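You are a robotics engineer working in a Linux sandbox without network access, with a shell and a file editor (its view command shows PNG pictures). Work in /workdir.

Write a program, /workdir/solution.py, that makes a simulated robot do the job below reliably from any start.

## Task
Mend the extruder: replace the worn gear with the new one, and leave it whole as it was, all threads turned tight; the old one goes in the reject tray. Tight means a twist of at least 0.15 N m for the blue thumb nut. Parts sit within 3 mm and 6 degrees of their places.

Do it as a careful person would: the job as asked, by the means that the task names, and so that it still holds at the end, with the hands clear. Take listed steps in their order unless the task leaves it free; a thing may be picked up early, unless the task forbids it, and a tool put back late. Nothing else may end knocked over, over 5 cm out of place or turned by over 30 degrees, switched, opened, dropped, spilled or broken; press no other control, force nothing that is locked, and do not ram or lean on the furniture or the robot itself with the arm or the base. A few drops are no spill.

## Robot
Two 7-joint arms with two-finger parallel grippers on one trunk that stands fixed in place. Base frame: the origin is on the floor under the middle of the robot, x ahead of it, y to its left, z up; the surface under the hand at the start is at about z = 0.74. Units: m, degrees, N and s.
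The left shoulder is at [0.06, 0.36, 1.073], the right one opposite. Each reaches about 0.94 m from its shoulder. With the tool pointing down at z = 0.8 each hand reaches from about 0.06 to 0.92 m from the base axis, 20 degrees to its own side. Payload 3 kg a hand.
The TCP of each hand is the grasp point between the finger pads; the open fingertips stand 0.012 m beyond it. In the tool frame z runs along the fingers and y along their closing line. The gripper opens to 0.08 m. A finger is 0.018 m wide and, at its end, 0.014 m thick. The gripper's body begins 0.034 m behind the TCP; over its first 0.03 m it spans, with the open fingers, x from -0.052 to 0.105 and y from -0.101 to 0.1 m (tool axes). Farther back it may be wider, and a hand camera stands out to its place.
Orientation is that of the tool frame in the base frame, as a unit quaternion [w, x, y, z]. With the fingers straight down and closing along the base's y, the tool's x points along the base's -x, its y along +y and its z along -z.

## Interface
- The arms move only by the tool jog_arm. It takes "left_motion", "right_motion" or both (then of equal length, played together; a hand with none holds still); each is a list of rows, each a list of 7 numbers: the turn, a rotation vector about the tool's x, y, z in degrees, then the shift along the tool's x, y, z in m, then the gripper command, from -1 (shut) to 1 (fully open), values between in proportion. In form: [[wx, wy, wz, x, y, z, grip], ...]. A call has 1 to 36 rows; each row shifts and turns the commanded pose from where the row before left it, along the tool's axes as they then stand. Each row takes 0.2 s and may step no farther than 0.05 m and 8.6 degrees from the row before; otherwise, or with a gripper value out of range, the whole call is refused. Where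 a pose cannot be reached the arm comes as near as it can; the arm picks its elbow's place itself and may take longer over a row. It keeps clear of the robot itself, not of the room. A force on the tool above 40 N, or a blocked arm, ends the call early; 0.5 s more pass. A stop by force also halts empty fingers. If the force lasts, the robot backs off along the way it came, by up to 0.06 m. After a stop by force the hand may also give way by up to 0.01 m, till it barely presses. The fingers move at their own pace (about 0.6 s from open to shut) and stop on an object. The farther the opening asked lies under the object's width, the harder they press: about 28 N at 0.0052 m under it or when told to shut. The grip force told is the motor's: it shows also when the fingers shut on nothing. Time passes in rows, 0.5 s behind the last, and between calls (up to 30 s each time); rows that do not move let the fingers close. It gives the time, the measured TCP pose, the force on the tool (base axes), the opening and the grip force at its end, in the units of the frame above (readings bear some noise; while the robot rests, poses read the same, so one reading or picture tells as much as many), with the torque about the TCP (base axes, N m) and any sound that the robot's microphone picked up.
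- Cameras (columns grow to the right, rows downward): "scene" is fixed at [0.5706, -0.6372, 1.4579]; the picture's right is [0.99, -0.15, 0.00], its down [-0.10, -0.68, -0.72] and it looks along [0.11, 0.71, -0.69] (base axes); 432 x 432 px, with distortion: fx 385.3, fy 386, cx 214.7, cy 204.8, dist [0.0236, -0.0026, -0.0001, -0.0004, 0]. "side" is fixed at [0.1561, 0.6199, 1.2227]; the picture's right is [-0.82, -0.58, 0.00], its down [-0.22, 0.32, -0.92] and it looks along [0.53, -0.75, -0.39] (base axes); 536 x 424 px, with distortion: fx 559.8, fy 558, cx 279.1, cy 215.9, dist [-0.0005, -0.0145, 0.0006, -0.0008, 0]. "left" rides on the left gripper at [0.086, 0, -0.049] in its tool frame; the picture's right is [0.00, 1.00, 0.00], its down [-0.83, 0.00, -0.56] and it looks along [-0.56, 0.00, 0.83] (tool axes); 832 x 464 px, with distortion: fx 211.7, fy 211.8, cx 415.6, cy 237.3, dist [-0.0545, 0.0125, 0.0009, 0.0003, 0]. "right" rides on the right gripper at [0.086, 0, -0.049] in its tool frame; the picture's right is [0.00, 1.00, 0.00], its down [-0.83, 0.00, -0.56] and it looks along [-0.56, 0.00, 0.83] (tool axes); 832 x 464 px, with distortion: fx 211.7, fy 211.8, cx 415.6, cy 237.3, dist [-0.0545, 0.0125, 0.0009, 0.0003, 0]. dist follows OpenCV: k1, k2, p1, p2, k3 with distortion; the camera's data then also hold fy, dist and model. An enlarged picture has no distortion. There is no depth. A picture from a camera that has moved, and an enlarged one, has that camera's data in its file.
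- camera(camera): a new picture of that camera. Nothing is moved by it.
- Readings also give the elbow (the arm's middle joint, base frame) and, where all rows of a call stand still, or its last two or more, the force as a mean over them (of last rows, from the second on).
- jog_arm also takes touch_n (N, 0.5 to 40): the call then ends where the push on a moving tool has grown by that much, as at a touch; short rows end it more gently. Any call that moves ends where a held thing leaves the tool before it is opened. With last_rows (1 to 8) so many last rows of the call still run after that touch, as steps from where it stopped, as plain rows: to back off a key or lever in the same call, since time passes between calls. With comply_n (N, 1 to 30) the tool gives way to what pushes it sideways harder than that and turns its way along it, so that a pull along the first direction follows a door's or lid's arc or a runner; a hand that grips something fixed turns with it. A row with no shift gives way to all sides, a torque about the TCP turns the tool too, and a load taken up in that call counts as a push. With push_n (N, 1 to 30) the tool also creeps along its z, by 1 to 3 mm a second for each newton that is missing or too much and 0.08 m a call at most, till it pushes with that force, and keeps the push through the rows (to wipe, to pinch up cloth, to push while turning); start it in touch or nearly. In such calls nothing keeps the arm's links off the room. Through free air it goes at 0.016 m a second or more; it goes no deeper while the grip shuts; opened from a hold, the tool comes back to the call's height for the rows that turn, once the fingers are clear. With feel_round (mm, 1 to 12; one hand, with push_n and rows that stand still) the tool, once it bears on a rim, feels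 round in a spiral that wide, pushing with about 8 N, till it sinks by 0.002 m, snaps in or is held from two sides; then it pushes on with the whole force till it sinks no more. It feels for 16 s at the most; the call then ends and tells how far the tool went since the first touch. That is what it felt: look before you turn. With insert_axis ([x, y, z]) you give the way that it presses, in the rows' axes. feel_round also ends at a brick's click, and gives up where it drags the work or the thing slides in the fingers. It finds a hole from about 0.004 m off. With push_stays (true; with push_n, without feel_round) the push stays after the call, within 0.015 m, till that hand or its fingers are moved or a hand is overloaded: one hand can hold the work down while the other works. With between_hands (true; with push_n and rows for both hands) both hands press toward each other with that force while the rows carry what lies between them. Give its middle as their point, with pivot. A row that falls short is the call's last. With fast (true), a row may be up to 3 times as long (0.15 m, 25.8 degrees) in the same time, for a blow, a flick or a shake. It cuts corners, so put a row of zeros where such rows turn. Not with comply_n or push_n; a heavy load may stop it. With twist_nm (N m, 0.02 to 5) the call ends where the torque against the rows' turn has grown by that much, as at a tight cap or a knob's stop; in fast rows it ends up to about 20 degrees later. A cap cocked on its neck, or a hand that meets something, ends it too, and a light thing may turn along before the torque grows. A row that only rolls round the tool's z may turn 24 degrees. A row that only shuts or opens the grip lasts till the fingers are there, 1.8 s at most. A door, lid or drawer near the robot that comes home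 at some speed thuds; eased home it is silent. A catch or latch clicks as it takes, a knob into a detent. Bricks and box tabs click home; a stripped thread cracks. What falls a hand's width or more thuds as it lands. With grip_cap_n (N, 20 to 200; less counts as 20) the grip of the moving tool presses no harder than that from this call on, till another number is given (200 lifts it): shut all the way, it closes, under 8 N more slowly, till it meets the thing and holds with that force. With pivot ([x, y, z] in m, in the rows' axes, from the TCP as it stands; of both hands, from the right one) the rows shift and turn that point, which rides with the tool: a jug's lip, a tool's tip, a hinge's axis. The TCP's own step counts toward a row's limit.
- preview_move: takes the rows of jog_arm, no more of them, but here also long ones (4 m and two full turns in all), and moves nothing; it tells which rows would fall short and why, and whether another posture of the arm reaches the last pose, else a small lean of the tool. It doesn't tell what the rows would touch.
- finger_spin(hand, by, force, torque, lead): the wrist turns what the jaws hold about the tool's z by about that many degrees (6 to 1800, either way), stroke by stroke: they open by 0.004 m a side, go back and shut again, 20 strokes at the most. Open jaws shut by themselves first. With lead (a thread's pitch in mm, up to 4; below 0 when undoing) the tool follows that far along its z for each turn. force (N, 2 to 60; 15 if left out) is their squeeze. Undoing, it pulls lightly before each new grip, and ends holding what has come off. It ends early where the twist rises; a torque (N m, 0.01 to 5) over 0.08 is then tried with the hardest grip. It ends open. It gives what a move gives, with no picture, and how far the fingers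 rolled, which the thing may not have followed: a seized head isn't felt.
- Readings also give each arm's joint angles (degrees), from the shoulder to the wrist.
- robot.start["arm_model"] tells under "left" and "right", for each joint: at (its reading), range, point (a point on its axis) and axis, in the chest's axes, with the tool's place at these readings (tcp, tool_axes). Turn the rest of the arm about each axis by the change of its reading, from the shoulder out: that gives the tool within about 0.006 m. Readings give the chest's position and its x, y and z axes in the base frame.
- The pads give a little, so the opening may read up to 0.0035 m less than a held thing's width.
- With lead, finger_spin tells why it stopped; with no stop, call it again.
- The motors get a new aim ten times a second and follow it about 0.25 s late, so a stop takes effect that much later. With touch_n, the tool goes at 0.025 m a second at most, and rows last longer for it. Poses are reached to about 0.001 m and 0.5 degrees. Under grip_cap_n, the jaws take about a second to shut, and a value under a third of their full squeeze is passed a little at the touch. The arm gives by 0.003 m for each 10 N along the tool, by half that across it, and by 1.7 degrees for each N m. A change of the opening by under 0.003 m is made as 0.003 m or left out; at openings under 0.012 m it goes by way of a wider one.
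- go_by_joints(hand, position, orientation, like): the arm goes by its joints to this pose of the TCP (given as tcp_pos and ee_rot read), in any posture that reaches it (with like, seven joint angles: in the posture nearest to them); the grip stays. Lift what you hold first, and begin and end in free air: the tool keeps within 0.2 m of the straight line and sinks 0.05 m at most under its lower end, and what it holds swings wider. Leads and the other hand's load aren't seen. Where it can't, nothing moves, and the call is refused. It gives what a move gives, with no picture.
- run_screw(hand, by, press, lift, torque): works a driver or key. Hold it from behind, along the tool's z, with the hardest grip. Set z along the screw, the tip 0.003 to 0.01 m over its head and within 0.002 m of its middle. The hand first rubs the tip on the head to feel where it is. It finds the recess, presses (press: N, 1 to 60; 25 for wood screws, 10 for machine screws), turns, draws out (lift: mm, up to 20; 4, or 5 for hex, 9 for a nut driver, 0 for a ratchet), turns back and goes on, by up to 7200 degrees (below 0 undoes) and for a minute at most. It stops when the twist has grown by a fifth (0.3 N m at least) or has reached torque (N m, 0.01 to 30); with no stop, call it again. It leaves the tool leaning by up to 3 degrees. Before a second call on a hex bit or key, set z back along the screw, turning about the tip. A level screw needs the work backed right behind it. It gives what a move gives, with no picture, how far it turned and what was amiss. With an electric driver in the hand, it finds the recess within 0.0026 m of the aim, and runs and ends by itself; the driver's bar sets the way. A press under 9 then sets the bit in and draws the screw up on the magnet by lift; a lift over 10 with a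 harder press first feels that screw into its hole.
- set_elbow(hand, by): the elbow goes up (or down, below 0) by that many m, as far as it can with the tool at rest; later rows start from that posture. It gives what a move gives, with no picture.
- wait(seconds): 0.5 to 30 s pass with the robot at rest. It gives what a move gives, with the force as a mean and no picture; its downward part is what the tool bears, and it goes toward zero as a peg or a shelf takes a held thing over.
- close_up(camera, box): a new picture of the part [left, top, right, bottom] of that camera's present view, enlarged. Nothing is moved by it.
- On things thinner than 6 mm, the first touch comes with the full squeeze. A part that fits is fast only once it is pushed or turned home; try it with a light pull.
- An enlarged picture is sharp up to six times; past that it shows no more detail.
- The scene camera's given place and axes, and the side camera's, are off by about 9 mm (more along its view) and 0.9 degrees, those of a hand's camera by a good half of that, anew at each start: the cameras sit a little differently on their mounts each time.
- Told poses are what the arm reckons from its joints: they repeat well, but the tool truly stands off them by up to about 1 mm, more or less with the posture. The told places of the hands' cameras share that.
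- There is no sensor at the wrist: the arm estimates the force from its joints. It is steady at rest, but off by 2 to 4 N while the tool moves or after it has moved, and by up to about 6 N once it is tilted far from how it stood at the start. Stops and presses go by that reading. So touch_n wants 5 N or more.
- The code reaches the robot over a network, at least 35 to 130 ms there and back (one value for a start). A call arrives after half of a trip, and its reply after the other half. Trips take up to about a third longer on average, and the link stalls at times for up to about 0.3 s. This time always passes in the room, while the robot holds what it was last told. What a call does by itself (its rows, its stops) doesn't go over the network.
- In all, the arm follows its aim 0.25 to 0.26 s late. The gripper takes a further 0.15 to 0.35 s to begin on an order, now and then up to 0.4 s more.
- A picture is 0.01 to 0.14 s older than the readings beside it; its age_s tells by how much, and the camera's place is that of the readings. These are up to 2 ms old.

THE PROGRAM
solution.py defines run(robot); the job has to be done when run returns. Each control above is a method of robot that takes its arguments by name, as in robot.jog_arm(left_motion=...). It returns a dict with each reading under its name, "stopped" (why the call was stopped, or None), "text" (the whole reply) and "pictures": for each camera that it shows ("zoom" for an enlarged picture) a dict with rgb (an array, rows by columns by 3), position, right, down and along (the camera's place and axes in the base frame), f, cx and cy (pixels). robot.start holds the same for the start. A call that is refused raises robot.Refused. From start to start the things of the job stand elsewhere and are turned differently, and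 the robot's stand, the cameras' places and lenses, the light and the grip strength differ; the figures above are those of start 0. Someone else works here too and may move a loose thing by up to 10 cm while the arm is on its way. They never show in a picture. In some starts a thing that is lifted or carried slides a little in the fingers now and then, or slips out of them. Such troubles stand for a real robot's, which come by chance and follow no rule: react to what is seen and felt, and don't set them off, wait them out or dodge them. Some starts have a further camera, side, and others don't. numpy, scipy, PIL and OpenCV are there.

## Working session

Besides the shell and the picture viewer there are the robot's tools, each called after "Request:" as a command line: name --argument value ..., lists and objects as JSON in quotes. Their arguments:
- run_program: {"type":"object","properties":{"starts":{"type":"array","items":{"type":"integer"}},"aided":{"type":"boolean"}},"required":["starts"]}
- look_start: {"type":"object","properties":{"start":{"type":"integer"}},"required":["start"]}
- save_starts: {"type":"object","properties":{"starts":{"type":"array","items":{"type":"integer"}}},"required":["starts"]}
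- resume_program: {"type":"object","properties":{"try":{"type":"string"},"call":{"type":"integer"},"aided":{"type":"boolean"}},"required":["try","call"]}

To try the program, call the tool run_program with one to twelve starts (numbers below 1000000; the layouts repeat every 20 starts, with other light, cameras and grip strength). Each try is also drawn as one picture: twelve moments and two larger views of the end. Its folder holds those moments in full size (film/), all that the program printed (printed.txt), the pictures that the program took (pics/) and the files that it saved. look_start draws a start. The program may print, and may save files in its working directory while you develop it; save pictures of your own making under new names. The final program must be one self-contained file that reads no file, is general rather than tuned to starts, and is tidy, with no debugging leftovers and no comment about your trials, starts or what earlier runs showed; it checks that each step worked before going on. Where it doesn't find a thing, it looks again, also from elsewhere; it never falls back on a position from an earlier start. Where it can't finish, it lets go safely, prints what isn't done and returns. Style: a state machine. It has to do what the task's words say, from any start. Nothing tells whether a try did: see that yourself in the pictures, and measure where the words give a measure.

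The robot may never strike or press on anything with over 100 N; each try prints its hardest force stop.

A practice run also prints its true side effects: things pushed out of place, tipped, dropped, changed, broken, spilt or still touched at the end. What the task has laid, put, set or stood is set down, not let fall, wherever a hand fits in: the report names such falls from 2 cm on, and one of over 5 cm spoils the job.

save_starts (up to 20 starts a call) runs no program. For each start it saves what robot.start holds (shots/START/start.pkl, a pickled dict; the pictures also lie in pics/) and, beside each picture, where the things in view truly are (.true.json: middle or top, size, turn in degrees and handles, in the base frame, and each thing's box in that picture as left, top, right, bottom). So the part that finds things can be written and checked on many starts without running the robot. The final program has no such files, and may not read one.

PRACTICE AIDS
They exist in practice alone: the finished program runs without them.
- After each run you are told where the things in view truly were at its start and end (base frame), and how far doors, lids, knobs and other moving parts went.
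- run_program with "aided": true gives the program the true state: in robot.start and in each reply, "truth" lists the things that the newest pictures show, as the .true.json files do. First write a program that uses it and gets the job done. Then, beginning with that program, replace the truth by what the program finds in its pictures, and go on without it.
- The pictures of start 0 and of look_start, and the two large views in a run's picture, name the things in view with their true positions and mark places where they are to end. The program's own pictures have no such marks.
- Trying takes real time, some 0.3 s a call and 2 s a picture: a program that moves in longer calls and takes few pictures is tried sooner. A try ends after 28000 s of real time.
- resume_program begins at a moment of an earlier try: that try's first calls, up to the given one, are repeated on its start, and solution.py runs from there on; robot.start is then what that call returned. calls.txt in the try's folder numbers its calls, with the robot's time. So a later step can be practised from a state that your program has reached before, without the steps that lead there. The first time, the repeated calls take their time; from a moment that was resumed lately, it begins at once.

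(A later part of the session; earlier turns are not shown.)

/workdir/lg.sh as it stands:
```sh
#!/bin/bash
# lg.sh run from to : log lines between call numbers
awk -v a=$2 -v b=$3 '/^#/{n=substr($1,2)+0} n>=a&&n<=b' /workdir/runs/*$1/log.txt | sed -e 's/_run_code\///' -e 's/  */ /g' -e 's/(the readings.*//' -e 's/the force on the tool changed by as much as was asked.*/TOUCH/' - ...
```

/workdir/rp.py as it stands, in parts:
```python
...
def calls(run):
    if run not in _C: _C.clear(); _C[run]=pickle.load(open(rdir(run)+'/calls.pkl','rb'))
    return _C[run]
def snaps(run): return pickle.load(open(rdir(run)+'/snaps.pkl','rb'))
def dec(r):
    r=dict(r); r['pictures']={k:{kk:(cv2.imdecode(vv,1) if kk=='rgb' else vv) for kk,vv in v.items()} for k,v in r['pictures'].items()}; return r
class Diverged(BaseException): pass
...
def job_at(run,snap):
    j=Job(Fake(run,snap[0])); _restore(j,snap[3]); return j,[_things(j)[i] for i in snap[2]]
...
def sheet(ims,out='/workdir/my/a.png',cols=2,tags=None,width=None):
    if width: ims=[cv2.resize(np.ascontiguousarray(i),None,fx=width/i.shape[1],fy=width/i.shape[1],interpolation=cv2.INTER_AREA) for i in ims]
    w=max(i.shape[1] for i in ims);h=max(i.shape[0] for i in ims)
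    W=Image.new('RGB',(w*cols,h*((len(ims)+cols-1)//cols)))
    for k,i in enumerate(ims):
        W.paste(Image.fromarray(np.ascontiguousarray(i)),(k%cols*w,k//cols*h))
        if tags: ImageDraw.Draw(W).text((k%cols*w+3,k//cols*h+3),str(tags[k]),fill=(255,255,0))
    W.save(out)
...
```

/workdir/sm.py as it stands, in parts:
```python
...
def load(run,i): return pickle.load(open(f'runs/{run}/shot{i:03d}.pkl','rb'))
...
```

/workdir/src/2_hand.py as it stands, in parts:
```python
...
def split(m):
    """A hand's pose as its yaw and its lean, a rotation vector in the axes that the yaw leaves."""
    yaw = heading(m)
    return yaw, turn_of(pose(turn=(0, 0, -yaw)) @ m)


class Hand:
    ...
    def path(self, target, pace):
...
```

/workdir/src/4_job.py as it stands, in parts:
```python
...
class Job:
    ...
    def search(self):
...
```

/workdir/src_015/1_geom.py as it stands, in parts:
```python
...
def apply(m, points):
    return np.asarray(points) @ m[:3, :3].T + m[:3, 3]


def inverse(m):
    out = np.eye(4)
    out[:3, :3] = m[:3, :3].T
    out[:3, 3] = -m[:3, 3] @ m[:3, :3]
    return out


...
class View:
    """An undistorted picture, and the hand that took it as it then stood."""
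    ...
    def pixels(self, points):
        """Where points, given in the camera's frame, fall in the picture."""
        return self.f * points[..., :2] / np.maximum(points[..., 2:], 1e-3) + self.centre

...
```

Request:
run_program --starts '[0,1,2,4,6,8,9,11,12,14,15,16]' --aided true

```text
start 0: the program ran to its end; ended at 490 s after 278 calls; force stops 0; side effects: ex worn was dropped, not set down; picture: runs/016_start0/film.png
truly, at the start (base frame, m): new gear middle [0.693, 0.276, 0.756], turned 31.0 degrees; extruder cover middle [0.685, 0.0, 0.83], turned -90.0 degrees; blue thumb nut middle [0.685, 0.046, 0.841], turned -90.0 degrees; blue thumb nut middle [0.685, -0.046, 0.841], turned -90.0 degrees; feed wheel middle [0.685, 0.0, 0.848], turned -90.0 degrees; worn gear middle [0.685, 0.0, 0.81], turned -90.0 degrees; scrap top [0.615, -0.24, 0.752], turned -90.0 degrees; reject tray middle [0.615, -0.24, 0.76], turned -90.0 degrees; extruder body middle [0.685, 0.0, 0.799], turned -90.0 degrees; extruder parts board middle [0.685, 0.0, 0.748], turned -90.0 degrees
truly, at the end (base frame, m): new gear middle [0.722, 0.088, 0.756], turned 45.0 degrees; extruder cover middle [0.72, 0.194, 0.76], turned -101.0 degrees; blue thumb nut middle [0.658, 0.096, 0.755], turned 120.0 degrees; blue thumb nut middle [0.694, 0.17, 0.755], turned 119.0 degrees; feed wheel middle [0.701, 0.24, 0.755], turned -105.0 degrees; worn gear middle [0.664, -0.172, 0.756], turned 68.0 degrees; scrap top [0.615, -0.24, 0.752], turned -90.0 degrees; extruder body middle [0.684, -0.001, 0.799], turned -91.0 degrees; extruder parts board middle [0.685, 0.0, 0.748], turned -90.0 degrees; extruder leaflet middle [1.055, -0.058, 0.873], turned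 -89.0 degrees; reject tray middle [0.615, -0.24, 0.76], turned -90.0 degrees
feed whee #35 lean 85 [([15, 239, 7], 0)]
thumb nut #97 lean 75 [([9, 169, 7], 180)]
thumb nut #164 lean 69 [([-26, 98, 7], 0)]
cover #191 lean 47 [([31, 196, 13], 33)]
bearing #217 lean 82 []
worn gear #248 lean 75 [([-20, -171, 7], 180)]
new gear #273 lean 92 [([38, 89, 7], 0)]

start 1: the program ran to its end; ended at 458 s after 261 calls; force stops 0; side effects: ex cover is still touched; picture: runs/016_start1/film.png
truly, at the start (base frame, m): new gear middle [0.622, 0.253, 0.756], turned 105.0 degrees; extruder cover middle [0.585, 0.05, 0.83], turned -90.0 degrees; blue thumb nut middle [0.585, 0.096, 0.841], turned -90.0 degrees; blue thumb nut middle [0.585, 0.004, 0.841], turned -90.0 degrees; feed wheel middle [0.585, 0.05, 0.848], turned -90.0 degrees; worn gear middle [0.585, 0.05, 0.81], turned -90.0 degrees; scrap top [0.556, -0.089, 0.752], turned -175.0 degrees; reject tray middle [0.556, -0.089, 0.76], turned -175.0 degrees; extruder body middle [0.585, 0.05, 0.799], turned -90.0 degrees; extruder parts board middle [0.585, 0.05, 0.748], turned -90.0 degrees; extruder leaflet middle [0.896, 0.137, 0.873], turned -84.0 degrees
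truly, at the end (base frame, m): new gear middle [0.622, 0.253, 0.756], turned 106.0 degrees; ball bearing middle [0.597, 0.272, 0.751], turned -81.0 degrees; extruder cover middle [0.604, 0.199, 0.76], turned -84.0 degrees; blue thumb nut middle [0.628, 0.229, 0.755], turned 124.0 degrees; blue thumb nut middle [0.556, 0.26, 0.76], turned 180.0 degrees; feed wheel middle [0.185, 0.041, 0.053], turned 124.0 degrees; worn gear middle [0.588, -0.037, 0.757], turned -122.0 degrees; scrap top [0.558, -0.092, 0.752], turned -178.0 degrees; extruder body middle [0.585, 0.052, 0.799], turned -90.0 degrees; extruder parts board middle [0.585, 0.05, 0.748], turned -90.0 degrees; extruder leaflet middle [0.896, 0.137, 0.873], turned -84.0 degrees; reject tray middle [0.558, -0.092, 0.76], turned -178.0 degrees
feed whee #35 lean 97 [([-400, -9, -695], 180)]
thumb nut #92 lean 91 [([-12, 210, 12], 90)]
thumb nut #148 lean 81 [([43, 181, 7], 180)]
cover #179 lean 23 [([22, 148, 13], 13)]
bearing #208 lean 62 [([12, 220, 3], 0)]
worn gear #241 lean 66 [([3, -90, 9], 90)]
PICK_UP: the left hand met something on its way

start 2: the program ran to its end; ended at 444 s after 256 calls; force stops 0; side effects: ex worn was dropped, not set down; picture: runs/016_start2/film.png
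truly, at the start (base frame, m): new gear middle [0.645, 0.184, 0.756], turned -171.0 degrees; extruder cover middle [0.635, -0.05, 0.83], turned -90.0 degrees; blue thumb nut middle [0.635, -0.004, 0.841], turned -90.0 degrees; blue thumb nut middle [0.635, -0.096, 0.841], turned -90.0 degrees; feed wheel middle [0.635, -0.05, 0.848], turned -90.0 degrees; worn gear middle [0.635, -0.05, 0.81], turned -90.0 degrees; scrap top [0.565, -0.29, 0.752], turned -90.0 degrees; extruder body middle [0.635, -0.05, 0.799], turned -90.0 degrees; reject tray middle [0.565, -0.29, 0.76], turned -90.0 degrees; extruder parts board middle [0.635, -0.05, 0.748], turned -90.0 degrees
truly, at the end (base frame, m): new gear middle [0.645, 0.184, 0.756], turned -171.0 degrees; ball bearing middle [0.676, 0.031, 0.751], turned -155.0 degrees; extruder cover middle [0.628, 0.142, 0.761], turned -82.0 degrees; blue thumb nut middle [0.636, 0.059, 0.76], turned 180.0 degrees; blue thumb nut middle [0.658, 0.131, 0.755], turned 119.0 degrees; feed wheel middle [0.588, 0.103, 0.755], turned -105.0 degrees; worn gear middle [0.586, -0.182, 0.756], turned -89.0 degrees; scrap top [0.565, -0.29, 0.752], turned -90.0 degrees; extruder body middle [0.634, -0.05, 0.799], turned -90.0 degrees; extruder parts board middle [0.635, -0.05, 0.748], turned -90.0 degrees; reject tray middle [0.565, -0.29, 0.76], turned -90.0 degrees; extruder leaflet middle [0.957, -0.115, 0.873], turned -84.0 degrees
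feed whee #38 lean 69 [([-47, 152, 7], 0)]
thumb nut #96 lean 73 [([23, 181, 7], 180)]
thumb nut #157 lean 57 [([-14, 110, 12], 90)]
cover #181 lean 51 [([-6, 192, 13], 30)]
bearing #208 lean 76 [([42, 81, 3], 180)]
worn gear #242 lean 80 [([-48, -133, 7], 0)]
PICK_UP: the new gear is not where it was

start 4: the program ran to its end; ended at 483 s after 277 calls; force stops 0; side effects: none; picture: runs/016_start4/film.png
truly, at the start (base frame, m): new gear middle [0.434, 0.259, 0.756], turned 33.0 degrees; extruder cover middle [0.485, 0.1, 0.83], turned -90.0 degrees; blue thumb nut middle [0.485, 0.146, 0.841], turned -90.0 degrees; blue thumb nut middle [0.485, 0.054, 0.841], turned -90.0 degrees; feed wheel middle [0.485, 0.1, 0.848], turned -90.0 degrees; worn gear middle [0.485, 0.1, 0.81], turned -90.0 degrees; scrap top [0.415, -0.14, 0.752], turned -90.0 degrees; extruder leaflet middle [0.812, 0.062, 0.873], turned -94.0 degrees; extruder body middle [0.485, 0.1, 0.799], turned -90.0 degrees; reject tray middle [0.415, -0.14, 0.76], turned -90.0 degrees; extruder parts board middle [0.485, 0.1, 0.748], turned -90.0 degrees
truly, at the end (base frame, m): new gear middle [0.715, 0.168, 0.749], turned 177.0 degrees; ball bearing middle [0.498, 0.344, 0.758], turned 106.0 degrees; extruder cover middle [0.487, 0.283, 0.752], turned -107.0 degrees; blue thumb nut middle [0.47, 0.33, 0.755], turned 120.0 degrees; blue thumb nut middle [0.529, 0.353, 0.755], turned -117.0 degrees; feed wheel middle [0.446, 0.219, 0.755], turned -105.0 degrees; worn gear middle [0.468, -0.022, 0.757], turned 179.0 degrees; scrap top [0.415, -0.14, 0.752], turned -90.0 degrees; extruder body middle [0.485, 0.101, 0.799], turned -90.0 degrees; extruder parts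 board middle [0.485, 0.1, 0.748], turned -90.0 degrees; extruder leaflet middle [0.812, 0.062, 0.873], turned -94.0 degrees; reject tray middle [0.415, -0.14, 0.76], turned -90.0 degrees; yellow cloth middle [0.659, -0.531, 0.761], its own corners [[0.602, -0.595, 0.741], [0.577, -0.528, 0.741], [0.732, -0.54, 0.741], [0.708, -0.645, 0.742]], 24% lying open
feed whee #35 lean 63 [([-39, 119, 7], 0)]
thumb nut #91 lean 82 [([44, 254, 7], 0)]
thumb nut #146 lean 77 [([-15, 231, 7], 180)]
cover #175 lean 44 [([4, 182, 4], 0)]
bearing #201 lean 79 [([14, 243, 9], 139)]
worn gear #240 lean 60 [([-16, -123, 9], 90)]
new gear #272 lean 68 [([231, 67, 1], 90)]

start 6: the program ran to its end; ended at 489 s after 288 calls; force stops 0; side effects: ex worn was dropped, not set down; picture: runs/016_start6/film.png
truly, at the start (base frame, m): new gear middle [0.637, 0.267, 0.756], turned 135.0 degrees; extruder cover middle [0.635, 0.05, 0.83], turned -90.0 degrees; blue thumb nut middle [0.635, 0.096, 0.841], turned -90.0 degrees; blue thumb nut middle [0.635, 0.004, 0.841], turned -90.0 degrees; feed wheel middle [0.635, 0.05, 0.848], turned -90.0 degrees; worn gear middle [0.635, 0.05, 0.81], turned -90.0 degrees; scrap top [0.565, -0.19, 0.752], turned -90.0 degrees; reject tray middle [0.565, -0.19, 0.76], turned -90.0 degrees; extruder body middle [0.635, 0.05, 0.799], turned -90.0 degrees; extruder parts board middle [0.635, 0.05, 0.748], turned -90.0 degrees
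truly, at the end (base frame, m): new gear middle [0.703, 0.122, 0.756], turned 39.0 degrees; ball bearing middle [0.688, 0.175, 0.751], turned 89.0 degrees; extruder cover middle [0.606, 0.223, 0.752], turned -82.0 degrees; blue thumb nut middle [0.689, 0.297, 0.755], turned -119.0 degrees; blue thumb nut middle [0.689, 0.216, 0.755], turned 114.0 degrees; feed wheel middle [0.663, 0.209, 0.763], turned 5.0 degrees; worn gear middle [0.618, -0.096, 0.757], turned 0.0 degrees; scrap top [0.565, -0.19, 0.752], turned -90.0 degrees; extruder body middle [0.635, 0.05, 0.799], turned -90.0 degrees; extruder parts board middle [0.635, 0.05, 0.748], turned -90.0 degrees; extruder leaflet middle [0.955, -0.004, 0.873], turned -95.0 degrees; reject tray middle [0.565, -0.19, 0.76], turned -90.0 degrees
feed whee #41 lean 71 [([-4, 157, 15], 90)]
thumb nut #99 lean 75 [([54, 166, 7], 180)]
thumb nut #158 lean 85 [([54, 247, 7], 0)]
cover #187 lean 48 [([-29, 173, 4], 0)]
bearing #215 lean 90 [([53, 125, 2], 180)]
worn gear #249 lean 81 [([-17, -146, 9], 90)]
new gear #283 lean 99 [([68, 72, 8], 180)]

start 8: the program ran to its end; ended at 449 s after 258 calls; force stops 0; side effects: ex race on the floor; ex worn was dropped, not set down; picture: runs/016_start8/film.png
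truly, at the start (base frame, m): new gear middle [0.47, 0.343, 0.756], turned 92.0 degrees; extruder cover middle [0.485, 0.1, 0.83], turned -90.0 degrees; blue thumb nut middle [0.485, 0.146, 0.841], turned -90.0 degrees; blue thumb nut middle [0.485, 0.054, 0.841], turned -90.0 degrees; feed wheel middle [0.485, 0.1, 0.848], turned -90.0 degrees; worn gear middle [0.485, 0.1, 0.81], turned -90.0 degrees; scrap top [0.468, -0.035, 0.752], turned -164.0 degrees; reject tray middle [0.468, -0.035, 0.76], turned -164.0 degrees; extruder body middle [0.485, 0.1, 0.799], turned -90.0 degrees; extruder parts board middle [0.485, 0.1, 0.748], turned -90.0 degrees
truly, at the end (base frame, m): new gear middle [0.47, 0.343, 0.756], turned 92.0 degrees; extruder cover middle [0.477, 0.299, 0.762], turned -90.0 degrees; blue thumb nut middle [0.5, 0.348, 0.755], turned -118.0 degrees; blue thumb nut middle [0.509, 0.26, 0.755], turned -111.0 degrees; feed wheel middle [0.512, 0.192, 0.755], turned -101.0 degrees; worn gear middle [0.521, -0.004, 0.757], turned -158.0 degrees; scrap top [0.469, -0.037, 0.752], turned -165.0 degrees; extruder body middle [0.484, 0.102, 0.799], turned -91.0 degrees; extruder parts board middle [0.485, 0.1, 0.748], turned -90.0 degrees; reject tray middle [0.469, -0.037, 0.76], turned -165.0 degrees; yellow cloth middle [0.659, -0.531, 0.761], its own corners [[0.602, -0.595, 0.741], [0.577, -0.528, 0.741], [0.732, -0.54, 0.741], [0.708, -0.645, 0.742]], 24% lying open; extruder leaflet middle [0.804, 0.042, 0.873], turned -81.0 degrees
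feed whee #38 lean 67 [([26, 91, 7], 0)]
thumb nut #98 lean 94 [([24, 159, 7], 0)]
thumb nut #162 lean 84 [([15, 248, 7], 0)]
cover #190 lean 2 [([-7, 196, 14], 10)]
bearing #217 lean 99 []
worn gear #248 lean 87 [([36, -107, 8], 90)]
PICK_UP: the new gear is not where it was

start 9: the program ran to its end; ended at 446 s after 253 calls; force stops 0; side effects: ex worn was dropped, not set down; picture: runs/016_start9/film.png
truly, at the start (base frame, m): new gear middle [0.546, 0.339, 0.756], turned -22.0 degrees; extruder cover middle [0.535, 0.15, 0.83], turned -90.0 degrees; blue thumb nut middle [0.535, 0.196, 0.841], turned -90.0 degrees; blue thumb nut middle [0.535, 0.104, 0.841], turned -90.0 degrees; feed wheel middle [0.535, 0.15, 0.848], turned -90.0 degrees; worn gear middle [0.535, 0.15, 0.81], turned -90.0 degrees; scrap top [0.465, -0.09, 0.752], turned -90.0 degrees; reject tray middle [0.465, -0.09, 0.76], turned -90.0 degrees; extruder body middle [0.535, 0.15, 0.799], turned -90.0 degrees; extruder parts board middle [0.535, 0.15, 0.748], turned -90.0 degrees
truly, at the end (base frame, m): new gear middle [0.546, 0.339, 0.756], turned -22.0 degrees; ball bearing middle [0.495, 0.312, 0.751], turned -90.0 degrees; extruder cover middle [0.566, 0.335, 0.762], turned -79.0 degrees; blue thumb nut middle [0.497, 0.289, 0.76], turned 180.0 degrees; blue thumb nut middle [0.594, 0.157, 0.755], turned -119.0 degrees; feed wheel middle [0.542, 0.295, 0.763], turned 179.0 degrees; worn gear middle [0.557, -0.017, 0.756], turned 90.0 degrees; scrap top [0.465, -0.09, 0.752], turned -90.0 degrees; extruder body middle [0.535, 0.151, 0.799], turned -90.0 degrees; extruder parts board middle [0.535, 0.15, 0.748], turned -90.0 degrees; extruder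 leaflet middle [0.862, 0.082, 0.873], turned -91.0 degrees; yellow cloth middle [0.709, -0.481, 0.761], its own corners [[0.652, -0.545, 0.741], [0.627, -0.478, 0.741], [0.782, -0.49, 0.741], [0.758, -0.595, 0.742]], 24% lying open; reject tray middle [0.465, -0.09, 0.76], turned -90.0 degrees
feed whee #35 lean 89 [([9, 145, 15], 90)]
thumb nut #92 lean 97 [([59, 7, 7], 0)]
thumb nut #151 lean 93 [([-38, 139, 12], 90)]
cover #184 lean 48 [([31, 184, 14], 35)]
bearing #208 lean 69 [([-39, 161, 3], 0)]
worn gear #243 lean 78 [([22, -168, 7], 180)]
PICK_UP: the new gear is not where it was

start 11: the program ran to its end; ended at 448 s after 257 calls; force stops 0; side effects: ex cover is still touched; ex worn was dropped, not set down; picture: runs/016_start11/film.png
truly, at the start (base frame, m): new gear middle [0.539, 0.295, 0.756], turned -132.0 degrees; extruder cover middle [0.585, 0.1, 0.83], turned -90.0 degrees; blue thumb nut middle [0.585, 0.146, 0.841], turned -90.0 degrees; blue thumb nut middle [0.585, 0.054, 0.841], turned -90.0 degrees; feed wheel middle [0.585, 0.1, 0.848], turned -90.0 degrees; worn gear middle [0.585, 0.1, 0.81], turned -90.0 degrees; scrap top [0.515, -0.14, 0.752], turned -90.0 degrees; reject tray middle [0.515, -0.14, 0.76], turned -90.0 degrees; extruder body middle [0.585, 0.1, 0.799], turned -90.0 degrees; extruder parts board middle [0.585, 0.1, 0.748], turned -90.0 degrees
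truly, at the end (base frame, m): new gear middle [0.539, 0.295, 0.756], turned -132.0 degrees; ball bearing middle [0.576, 0.205, 0.773], turned -92.0 degrees; extruder cover middle [0.574, 0.237, 0.766], turned -89.0 degrees; blue thumb nut middle [0.542, 0.181, 0.757], turned -124.0 degrees; blue thumb nut middle [0.571, 0.275, 0.755], turned 146.0 degrees; feed wheel middle [0.628, 0.21, 0.755], turned -105.0 degrees; worn gear middle [0.575, 0.021, 0.757], turned 0.0 degrees; scrap top [0.515, -0.14, 0.752], turned -90.0 degrees; extruder body middle [0.585, 0.1, 0.799], turned -90.0 degrees; extruder parts board middle [0.585, 0.1, 0.748], turned -90.0 degrees; extruder leaflet middle [0.941, 0.186, 0.873], turned -100.0 degrees; reject tray middle [0.515, -0.14, 0.76], turned -90.0 degrees
feed whee #38 lean 61 [([42, 110, 7], 0)]
thumb nut #91 lean 77 [([-14, 175, 7], 0)]
thumb nut #151 lean 96 [([-43, 83, 10], 28)]
cover #180 lean 7 [([-10, 139, 14], 10)]
bearing #206 lean 89 [([-8, 106, 16], 10)]
worn gear #243 lean 86 [([-9, -80, 9], 90)]
PICK_UP: the left hand met something on its way

start 12: the program ran to its end; ended at 490 s after 273 calls; force stops 0; side effects: ex worn was dropped, not set down; picture: runs/016_start12/film.png
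truly, at the start (base frame, m): new gear middle [0.672, 0.179, 0.756], turned 93.0 degrees; extruder cover middle [0.635, 0.0, 0.83], turned -90.0 degrees; blue thumb nut middle [0.635, 0.046, 0.841], turned -90.0 degrees; blue thumb nut middle [0.635, -0.046, 0.841], turned -90.0 degrees; feed wheel middle [0.635, 0.0, 0.848], turned -90.0 degrees; worn gear middle [0.635, 0.0, 0.81], turned -90.0 degrees; scrap top [0.565, -0.24, 0.752], turned -90.0 degrees; reject tray middle [0.565, -0.24, 0.76], turned -90.0 degrees; extruder body middle [0.635, 0.0, 0.799], turned -90.0 degrees; extruder parts board middle [0.635, 0.0, 0.748], turned -90.0 degrees
truly, at the end (base frame, m): new gear middle [0.672, 0.179, 0.756], turned 93.0 degrees; ball bearing middle [0.622, 0.175, 0.757], turned 45.0 degrees; extruder cover middle [0.652, 0.153, 0.759], turned -74.0 degrees; blue thumb nut middle [0.578, 0.168, 0.76], turned -8.0 degrees; blue thumb nut middle [0.494, 0.152, 0.76], turned -179.0 degrees; feed wheel middle [0.605, 0.217, 0.755], turned 105.0 degrees; worn gear middle [0.64, -0.131, 0.757], turned 0.0 degrees; scrap top [0.565, -0.24, 0.752], turned -90.0 degrees; extruder body middle [0.635, 0.001, 0.799], turned -90.0 degrees; extruder parts board middle [0.635, 0.0, 0.748], turned -90.0 degrees; extruder leaflet middle [0.979, 0.093, 0.873], turned -75.0 degrees; reject tray middle [0.565, -0.24, 0.76], turned -90.0 degrees
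feed whee #40 lean 74 [([-30, 217, 7], 180)]
thumb nut #99 lean 58 [([-10, 154, 12], 90)]
thumb nut #161 lean 60 [([-11, 168, 11], 90)]
cover #191 lean 41 [([17, 153, 11], 26)]
bearing #222 lean 98 [([-13, 175, 8], 33)]
worn gear #259 lean 86 [([6, -132, 9], 90)]
PICK_UP: the new gear is not where it was

start 14: the program ran to its end; ended at 394 s after 243 calls; force stops 0; side effects: none; picture: runs/016_start14/film.png
truly, at the start (base frame, m): new gear middle [0.661, 0.264, 0.756], turned -45.0 degrees; extruder cover middle [0.685, 0.0, 0.83], turned -90.0 degrees; blue thumb nut middle [0.685, 0.046, 0.841], turned -90.0 degrees; blue thumb nut middle [0.685, -0.046, 0.841], turned -90.0 degrees; feed wheel middle [0.685, 0.0, 0.848], turned -90.0 degrees; worn gear middle [0.685, 0.0, 0.81], turned -90.0 degrees; scrap top [0.615, -0.24, 0.752], turned -90.0 degrees; reject tray middle [0.615, -0.24, 0.76], turned -90.0 degrees; extruder body middle [0.685, 0.0, 0.799], turned -90.0 degrees; extruder parts board middle [0.685, 0.0, 0.748], turned -90.0 degrees
truly, at the end (base frame, m): new gear middle [0.661, 0.264, 0.756], turned -45.0 degrees; ball bearing middle [0.863, -0.052, 0.743], turned -78.0 degrees; extruder cover middle [0.659, 0.133, 0.761], turned -90.0 degrees; blue thumb nut middle [0.657, 0.097, 0.755], turned -122.0 degrees; blue thumb nut middle [0.715, 0.198, 0.755], turned -115.0 degrees; feed wheel middle [0.693, 0.143, 0.755], turned 106.0 degrees; worn gear middle [0.685, 0.001, 0.81], turned -89.0 degrees; scrap top [0.615, -0.24, 0.752], turned -90.0 degrees; extruder body middle [0.685, 0.001, 0.799], turned -90.0 degrees; reject tray middle [0.615, -0.24, 0.76], turned -90.0 degrees; extruder parts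 board middle [0.685, 0.0, 0.748], turned -90.0 degrees; extruder leaflet middle [1.016, 0.097, 0.873], turned -104.0 degrees
feed whee #38 lean 73 [([7, 143, 6], 180)]
thumb nut #100 lean 62 [([30, 199, 6], 0)]
thumb nut #162 lean 93 [([-28, 98, 6], 0)]
cover #190 lean 27 [([-26, 132, 12], 9)]
bearing #217 lean 84 [([178, -53, -6], 180)]
TAKE_OFF: the right hand does not get to its aim

start 15: the program ran to its end; ended at 431 s after 242 calls; force stops 0; side effects: ex race on the floor; ex cover is still touched; picture: runs/016_start15/film.png
truly, at the start (base frame, m): new gear middle [0.641, 0.171, 0.756], turned -130.0 degrees; extruder cover middle [0.585, 0.0, 0.83], turned -90.0 degrees; blue thumb nut middle [0.585, 0.046, 0.841], turned -90.0 degrees; blue thumb nut middle [0.585, -0.046, 0.841], turned -90.0 degrees; feed wheel middle [0.585, 0.0, 0.848], turned -90.0 degrees; worn gear middle [0.585, 0.0, 0.81], turned -90.0 degrees; scrap top [0.515, -0.24, 0.752], turned -90.0 degrees; reject tray middle [0.515, -0.24, 0.76], turned -90.0 degrees; extruder body middle [0.585, 0.0, 0.799], turned -90.0 degrees; extruder parts board middle [0.585, 0.0, 0.748], turned -90.0 degrees; extruder leaflet middle [0.878, 0.09, 0.873], turned -86.0 degrees
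truly, at the end (base frame, m): new gear middle [0.641, 0.171, 0.756], turned -130.0 degrees; extruder cover middle [0.614, 0.209, 0.758], turned -107.0 degrees; blue thumb nut middle [0.768, 0.021, 0.747], turned -137.0 degrees; blue thumb nut middle [0.564, 0.134, 0.76], turned 180.0 degrees; feed wheel middle [0.623, 0.137, 0.755], turned 105.0 degrees; worn gear middle [0.561, -0.091, 0.757], turned -179.0 degrees; scrap top [0.515, -0.24, 0.752], turned -90.0 degrees; extruder body middle [0.586, 0.001, 0.799], turned -91.0 degrees; extruder parts board middle [0.585, 0.0, 0.748], turned -90.0 degrees; extruder leaflet middle [0.878, 0.09, 0.873], turned -86.0 degrees; reject tray middle [0.515, -0.24, 0.76], turned -90.0 degrees
feed whee #36 lean 84 [([37, 136, 7], 180)]
thumb nut #94 lean 71 [([-22, 133, 12], 90)]
thumb nut #151 lean 81 [([183, 21, -1], 180)]
cover #179 lean 32 []
bearing #198 lean 78 []
worn gear #227 lean 56 [([-25, -92, 9], 90)]
PICK_UP: the left hand met something on its way

start 16: the program ran to its end; ended at 506 s after 286 calls; force stops 0; side effects: ex worn was dropped, not set down; picture: runs/016_start16/film.png
truly, at the start (base frame, m): new gear middle [0.462, 0.307, 0.756], turned -108.0 degrees; extruder cover middle [0.485, 0.1, 0.83], turned -90.0 degrees; blue thumb nut middle [0.485, 0.146, 0.841], turned -90.0 degrees; blue thumb nut middle [0.485, 0.054, 0.841], turned -90.0 degrees; feed wheel middle [0.485, 0.1, 0.848], turned -90.0 degrees; worn gear middle [0.485, 0.1, 0.81], turned -90.0 degrees; scrap top [0.415, -0.14, 0.752], turned -90.0 degrees; extruder body middle [0.485, 0.1, 0.799], turned -90.0 degrees; extruder parts board middle [0.485, 0.1, 0.748], turned -90.0 degrees; reject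 tray middle [0.415, -0.14, 0.76], turned -90.0 degrees; extruder leaflet middle [0.845, 0.172, 0.873], turned -74.0 degrees
truly, at the end (base frame, m): new gear middle [0.444, 0.345, 0.757], turned -171.0 degrees; ball bearing middle [0.482, 0.221, 0.751], turned 90.0 degrees; extruder cover middle [0.542, 0.288, 0.759], turned -101.0 degrees; blue thumb nut middle [0.398, 0.384, 0.76], turned 139.0 degrees; blue thumb nut middle [0.36, 0.376, 0.76], turned 159.0 degrees; feed wheel middle [0.52, 0.318, 0.755], turned 104.0 degrees; worn gear middle [0.487, 0.069, 0.765], turned -92.0 degrees; scrap top [0.415, -0.14, 0.752], turned -90.0 degrees; extruder body middle [0.484, 0.1, 0.799], turned -90.0 degrees; extruder parts board middle [0.485, 0.1, 0.748], turned -90.0 degrees; yellow cloth middle [0.659, -0.531, 0.761], its own corners [[0.602, -0.595, 0.741], [0.577, -0.528, 0.741], [0.732, -0.54, 0.741], [0.708, -0.645, 0.742]], 24% lying open; extruder leaflet middle [0.845, 0.172, 0.873], turned -74.0 degrees; reject tray middle [0.415, -0.14, 0.76], turned -90.0 degrees
feed whee #38 lean 83 [([35, 217, 7], 180)]
thumb nut #96 lean 79 [([-125, 276, 12], 90)]
thumb nut #155 lean 80 [([-32, 247, 12], 90)]
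cover #188 lean 53 [([58, 189, 11], 24)]
bearing #218 lean 92 [([-3, 121, 3], 180)]
worn gear #255 lean 98 [([3, -30, 17], 0)]
new gear #281 lean 60 [([-40, 246, 9], 90)]
```

```bash
cd /workdir; ./lg.sh 016_start14 222 243 | grep -v sup | cut -c1-170; grep -c straighten runs/016*/log.txt | tr '\n' ' '; python3 - <<'E'
import pickle
L=pickle.load(open('/workdir/runs/016_start14/calls.pkl','rb'))
for n in range(224,243):
    if 'right_joint angles' in L[n][2]: print(n,L[n][0],L[n][2]['right_joint angles'],[l for l in L[n][2]['text'].split('\n') if 'reach' in l])
L=pickle.load(open('/workdir/runs/016_start16/calls.pkl','rb'))
for n,c in enumerate(L):
    if c[0]=='go_by_joints': print(n,L[n-1][2]['left_joint angles'],c[2]['left_joint angles'],c[2]['left_tcp_pos'],c[2]['time_s']-L[n-1][2]['time_s'])
E
```

```text
#222 _drop/look close_up [483, 129, 622, 207]
#223 379s rest/rise/go l [729.7, -70.7, 997.8] y-90.0 j7 -56.2 F [0.7, 0.2, -0.3] Mz 0.0 op 0.0798 0.0 
#224 380s rest/travel/go l [724.0, -55.9, 1002.3] y-90.0 j7 -57.9 F [0.7, 0.1, 0.1] Mz -0.08 op 0.0798 0.1 
#225 383s calibrate/travel/go r [584.1, -171.9, 987.1] y51.6 j7 -31.4 F [-0.3, -0.8, 0.8] Mz -0.08 op 0.0802 0.0 
#226 next/calibrate/look close_up [242, 264, 589, 413]
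#227 next/calibrate/look close_up [359, 222, 498, 346]
#228 384s calibrate/travel/go r [584.0, -172.2, 987.1] y51.6 j7 -31.4 F [-0.3, -0.7, 0.7] Mz -0.07 op 0.0802 0.1 
#229 next/calibrate/look close_up [361, 232, 499, 336]
#230 385s calibrate/travel/go r [584.0, -172.2, 987.1] y51.6 j7 -31.4 F [-0.3, -0.7, 0.7] Mz -0.08 op 0.0802 0.0 
#231 next/calibrate/look close_up [361, 232, 499, 336]
 > calibrate True extruder err [-0. 0. 1.2] yaw -89.7/-90.0 tilt 0.0/0 at [0.685, 0.001, 0.799] mount [-85. 0.1 52.2]
== take_off worn gear attempts 0
#232 387s take_off/travel/go r [584.0, -172.3, 987.1] y51.6 j7 -31.4 F [-0.2, -0.6, 0.7] Mz -0.08 op 0.0315 0.0 
#233 take_off/find_extruder/look close_up [361, 235, 500, 333]
 > find_extruder None extruder err [-0.1 -0. 1.2] yaw -89.6/-90.0 tilt 0.0/0 at [0.685, 0.001, 0.799]
#234 take_off/see_on_pin/look close_up [366, 276, 504, 353]
 > see_on_pin True worn gear err [-0.2 0. 1. ] yaw -89.6/-89.0 tilt 0.0/0 at [0.685, 0.001, 0.81] seat [-0.1 -0.1 -0.2]
#235 388s take_off/travel/go r [584.0, -172.3, 987.1] y51.6 j7 -31.4 F [-0.2, -0.7, 0.7] Mz -0.09 op 0.0315 0.1 
#236 389s close_on/approach/feel r [584.0, -172.3, 987.1] y51.6 j7 -31.4 F [-0.2, -0.6, 0.7] Mz -0.08 op 0.0315 0.1 
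#237 390s close_on/approach/feel r [584.0, -172.3, 987.1] y51.6 j7 -31.4 F [-0.2, -0.6, 0.7] Mz -0.08 op 0.0315 0.1 
#238 390s close_on/reach/go r [584.0, -172.3, 987.1] y51.6 j7 -31.4 F [-0.3, -0.6, 0.7] Mz -0.09 op 0.0315 0.1 
#239 391s close_on/reach/go r [584.0, -172.3, 987.1] y51.6 j7 -31.4 F [-0.3, -0.6, 0.7] Mz -0.08 op 0.0315 0.1 
#240 392s close_on/reach/go r [584.0, -172.3, 987.1] y51.6 j7 -31.4 F [-0.2, -0.7, 0.7] Mz -0.09 op 0.0315 0.0 
#241 393s close_on/reach/go r [584.0, -172.3, 987.1] y51.6 j7 -31.4 F [-0.2, -0.7, 0.7] Mz -0.08 op 0.0315 0.0 
#242 393s close_on/reach/go r [584.0, -172.3, 987.1] y51.6 j7 -31.4 F [-0.2, -0.8, 0.7] Mz -0.08 op 0.0315 0.0 
#243 394s close_on/reach/go r [584.0, -172.3, 987.1] y51.6 j7 -31.4 F [-0.3, -0.7, 0.7] Mz -0.09 op 0.0315 0.1 
!! take_off Mishap the right hand does not get to its aim
END [('new gear', [0.661, 0.264, 0.756], -45.0, 0), ('extruder cover', [0.659, 0.133, 0.761], -90.0, 9), ('blue thumb nut', [0.657, 0.097, 0.755], -122.0, 0), ('blue thum
runs/016_start0/log.txt:0 runs/016_start1/log.txt:0 runs/016_start11/log.txt:0 runs/016_start12/log.txt:4 runs/016_start14/log.txt:0 runs/016_start15/log.txt:0 runs/016_start16/log.txt:2 runs/016_start2/log.txt:0 runs/016_start4/log.txt:1 runs/016_start6/log.txt:0 runs/016_start8/log.txt:1 runs/016_start9/log.txt:1 224 jog_arm [0.3, -28.9, -5.5, 143.3, -3.0, 65.5, -3.4] ['left hand out of reach, approached as far as the arm can: row 1 (row 1: joint 4 at its end (1 is at the shoulder); short by 0.021 m and 0.0 degrees)']
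225 jog_arm [15.8, 7.1, 4.0, 122.7, -0.7, 50.2, -31.4] ['right hand out of reach, approached as far as the arm can: row 8 (row 8: the arm would meet the other arm; short by 0.023 m and 4.0 degrees)']
228 jog_arm [15.7, 7.1, 4.0, 122.8, -0.7, 50.1, -31.4] ['right hand out of reach, approached as far as the arm can: row 1 (row 1: the arm would meet the other arm; short by 0.036 m and 4.0 degrees)']
230 jog_arm [15.7, 7.1, 4.0, 122.8, -0.7, 50.1, -31.4] ['right hand out of reach, approached as far as the arm can: row 1 (row 1: the arm would meet the other arm; short by 0.02 m and 7.0 degrees)']
232 jog_arm [15.7, 7.1, 4.0, 122.8, -0.7, 50.1, -31.4] ['right hand out of reach, approached as far as the arm can: row 1 (row 1: the arm would meet the other arm; short by 0.036 m and 6.0 degrees)']
235 jog_arm [15.7, 7.1, 4.0, 122.8, -0.7, 50.1, -31.4] ['right hand out of reach, approached as far as the arm can: row 1 (row 1: the arm would meet the other arm; short by 0.037 m and 6.0 degrees)']
236 jog_arm [15.7, 7.1, 4.0, 122.8, -0.7, 50.1, -31.4] ['right hand out of reach, approached as far as the arm can: row 1 (row 1: the arm would meet the other arm; short by 0.005 m and 1.0 degrees)']
237 jog_arm [15.7, 7.1, 4.0, 122.8, -0.7, 50.1, -31.4] ['right hand out of reach, approached as far as the arm can: row 1 (row 1: the arm would meet the other arm; short by 0.005 m and 1.0 degrees)']
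238 jog_arm [15.7, 7.1, 4.0, 122.8, -0.7, 50.1, -31.4] ['right hand out of reach, approached as far as the arm can: row 1 (row 1: the arm would meet the other arm; short by 0.005 m and 1.0 degrees)']
239 jog_arm [15.7, 7.1, 4.0, 122.8, -0.7, 50.1, -31.4] ['right hand out of reach, approached as far as the arm can: row 1 (row 1: the arm would meet the other arm; short by 0.005 m and 1.0 degrees)']
240 jog_arm [15.7, 7.1, 4.0, 122.7, -0.7, 50.1, -31.4] ['right hand out of reach, approached as far as the arm can: row 1 (row 1: the arm would meet the other arm; short by 0.005 m and 1.0 degrees)']
241 jog_arm [15.7, 7.1, 4.0, 122.8, -0.7, 50.1, -31.4] ['right hand out of reach, approached as far as the arm can: row 1 (row 1: the arm would meet the other arm; short by 0.005 m and 1.0 degrees)']
242 jog_arm [15.7, 7.1, 4.0, 122.8, -0.7, 50.1, -31.4] ['right hand out of reach, approached as far as the arm can: row 1 (row 1: the arm would meet the other arm; short by 0.005 m and 1.0 degrees)']
104 [29.0, -33.2, -30.9, 142.3, -17.5, 68.3, -81.0] [-6.3, -28.6, 0.4, 143.3, 0.2, 65.1, -6.1] [0.451, 0.4009, 1.0976] 2.5
163 [26.9, -32.9, -29.2, 142.7, -16.4, 67.8, -82.0] [-6.1, -28.8, 0.2, 143.5, 0.0, 65.1, -5.7] [0.4499, 0.3999, 1.0977] 2.5
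```

```bash
cd /workdir && cat > ds.py <<'E'
# dataset of staged drops: list of dicts(run, n, part index, truth centre, tilt)
from rp import *
import re
def dataset():
    out=[]
    for d in sorted(glob.glob('/workdir/runs/016_*')):
        run=os.path.basename(d); S=[s for s in snaps(run) if s[1]=='dropped']
        P=[l for l in open(d+'/printed.txt') if ' lean ' in l]
        for s,l in zip(S,P):
            c=eval(l[l.index('['):])
            if not c or c[0][0][2]<-20: continue
            n=int(re.search(r'#(\d+)',l).group(1))
            E=s[3]['things'][0][1]['local'][:3,3]
            out.append(dict(run=run,snap=s,n=n,name=l[:9].split(' #')[0].strip(),centre=np.array(c[0][0])*1e-3+E,tilt=c[0][1]))
    return out
def views_of(e):
    """job, part, {call number: view} for the pictures after the drop"""
    j,(part,)=job_at(e['run'],e['snap']); L=calls(e['run']); V=[]
    for n in range(e['snap'][0]+1,min(len(L),e['n']+6)):
        r=L[n][2]
        if L[n][0]=='close_up':
            if L[n][1]['camera']!=j.hand.side: break
            V.append(View(dec(r)['pictures']['zoom'],j.hand))
        elif 'left_tcp_pos' in r: j.hand.reading=r
    return j,part,V[:5]
def crop(v,p,r=0.022,size=200):
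    s=apply(inverse(v.camera),p); c=v.pixels(s); h=r*v.f/s[2]
    M=np.array([[size/2/h,0,size/2-c[0]*size/2/h],[0,size/2/h,size/2-c[1]*size/2/h]])
    return cv2.warpAffine((255*(v.rgb/255)**0.8).astype(np.uint8),M,(size,size),flags=cv2.INTER_CUBIC)[::-1,::-1]
E
python3 - <<'E'
from ds import *
D=dataset(); print(len(D))
ims=[];tags=[]
for name,want in (('feed whee',(0,180,90,90)),('thumb nut',(0,180,90,90)),('new gear',(0,180,90,90)),('worn gear',(0,180,90,90))):
    used=[]
    for t in want:
        e=[e for e in D if e['name']==name and e['tilt']==t and id(e) not in used][0]; used.append(id(e))
        j,p,V=views_of(e)
        for v in (V[2],V[4]): ims.append(crop(v,e['centre'])); tags.append(f"{e['run'][9:]} {t}")
sheet(ims,cols=8,tags=tags)
E
```

```text
70
```

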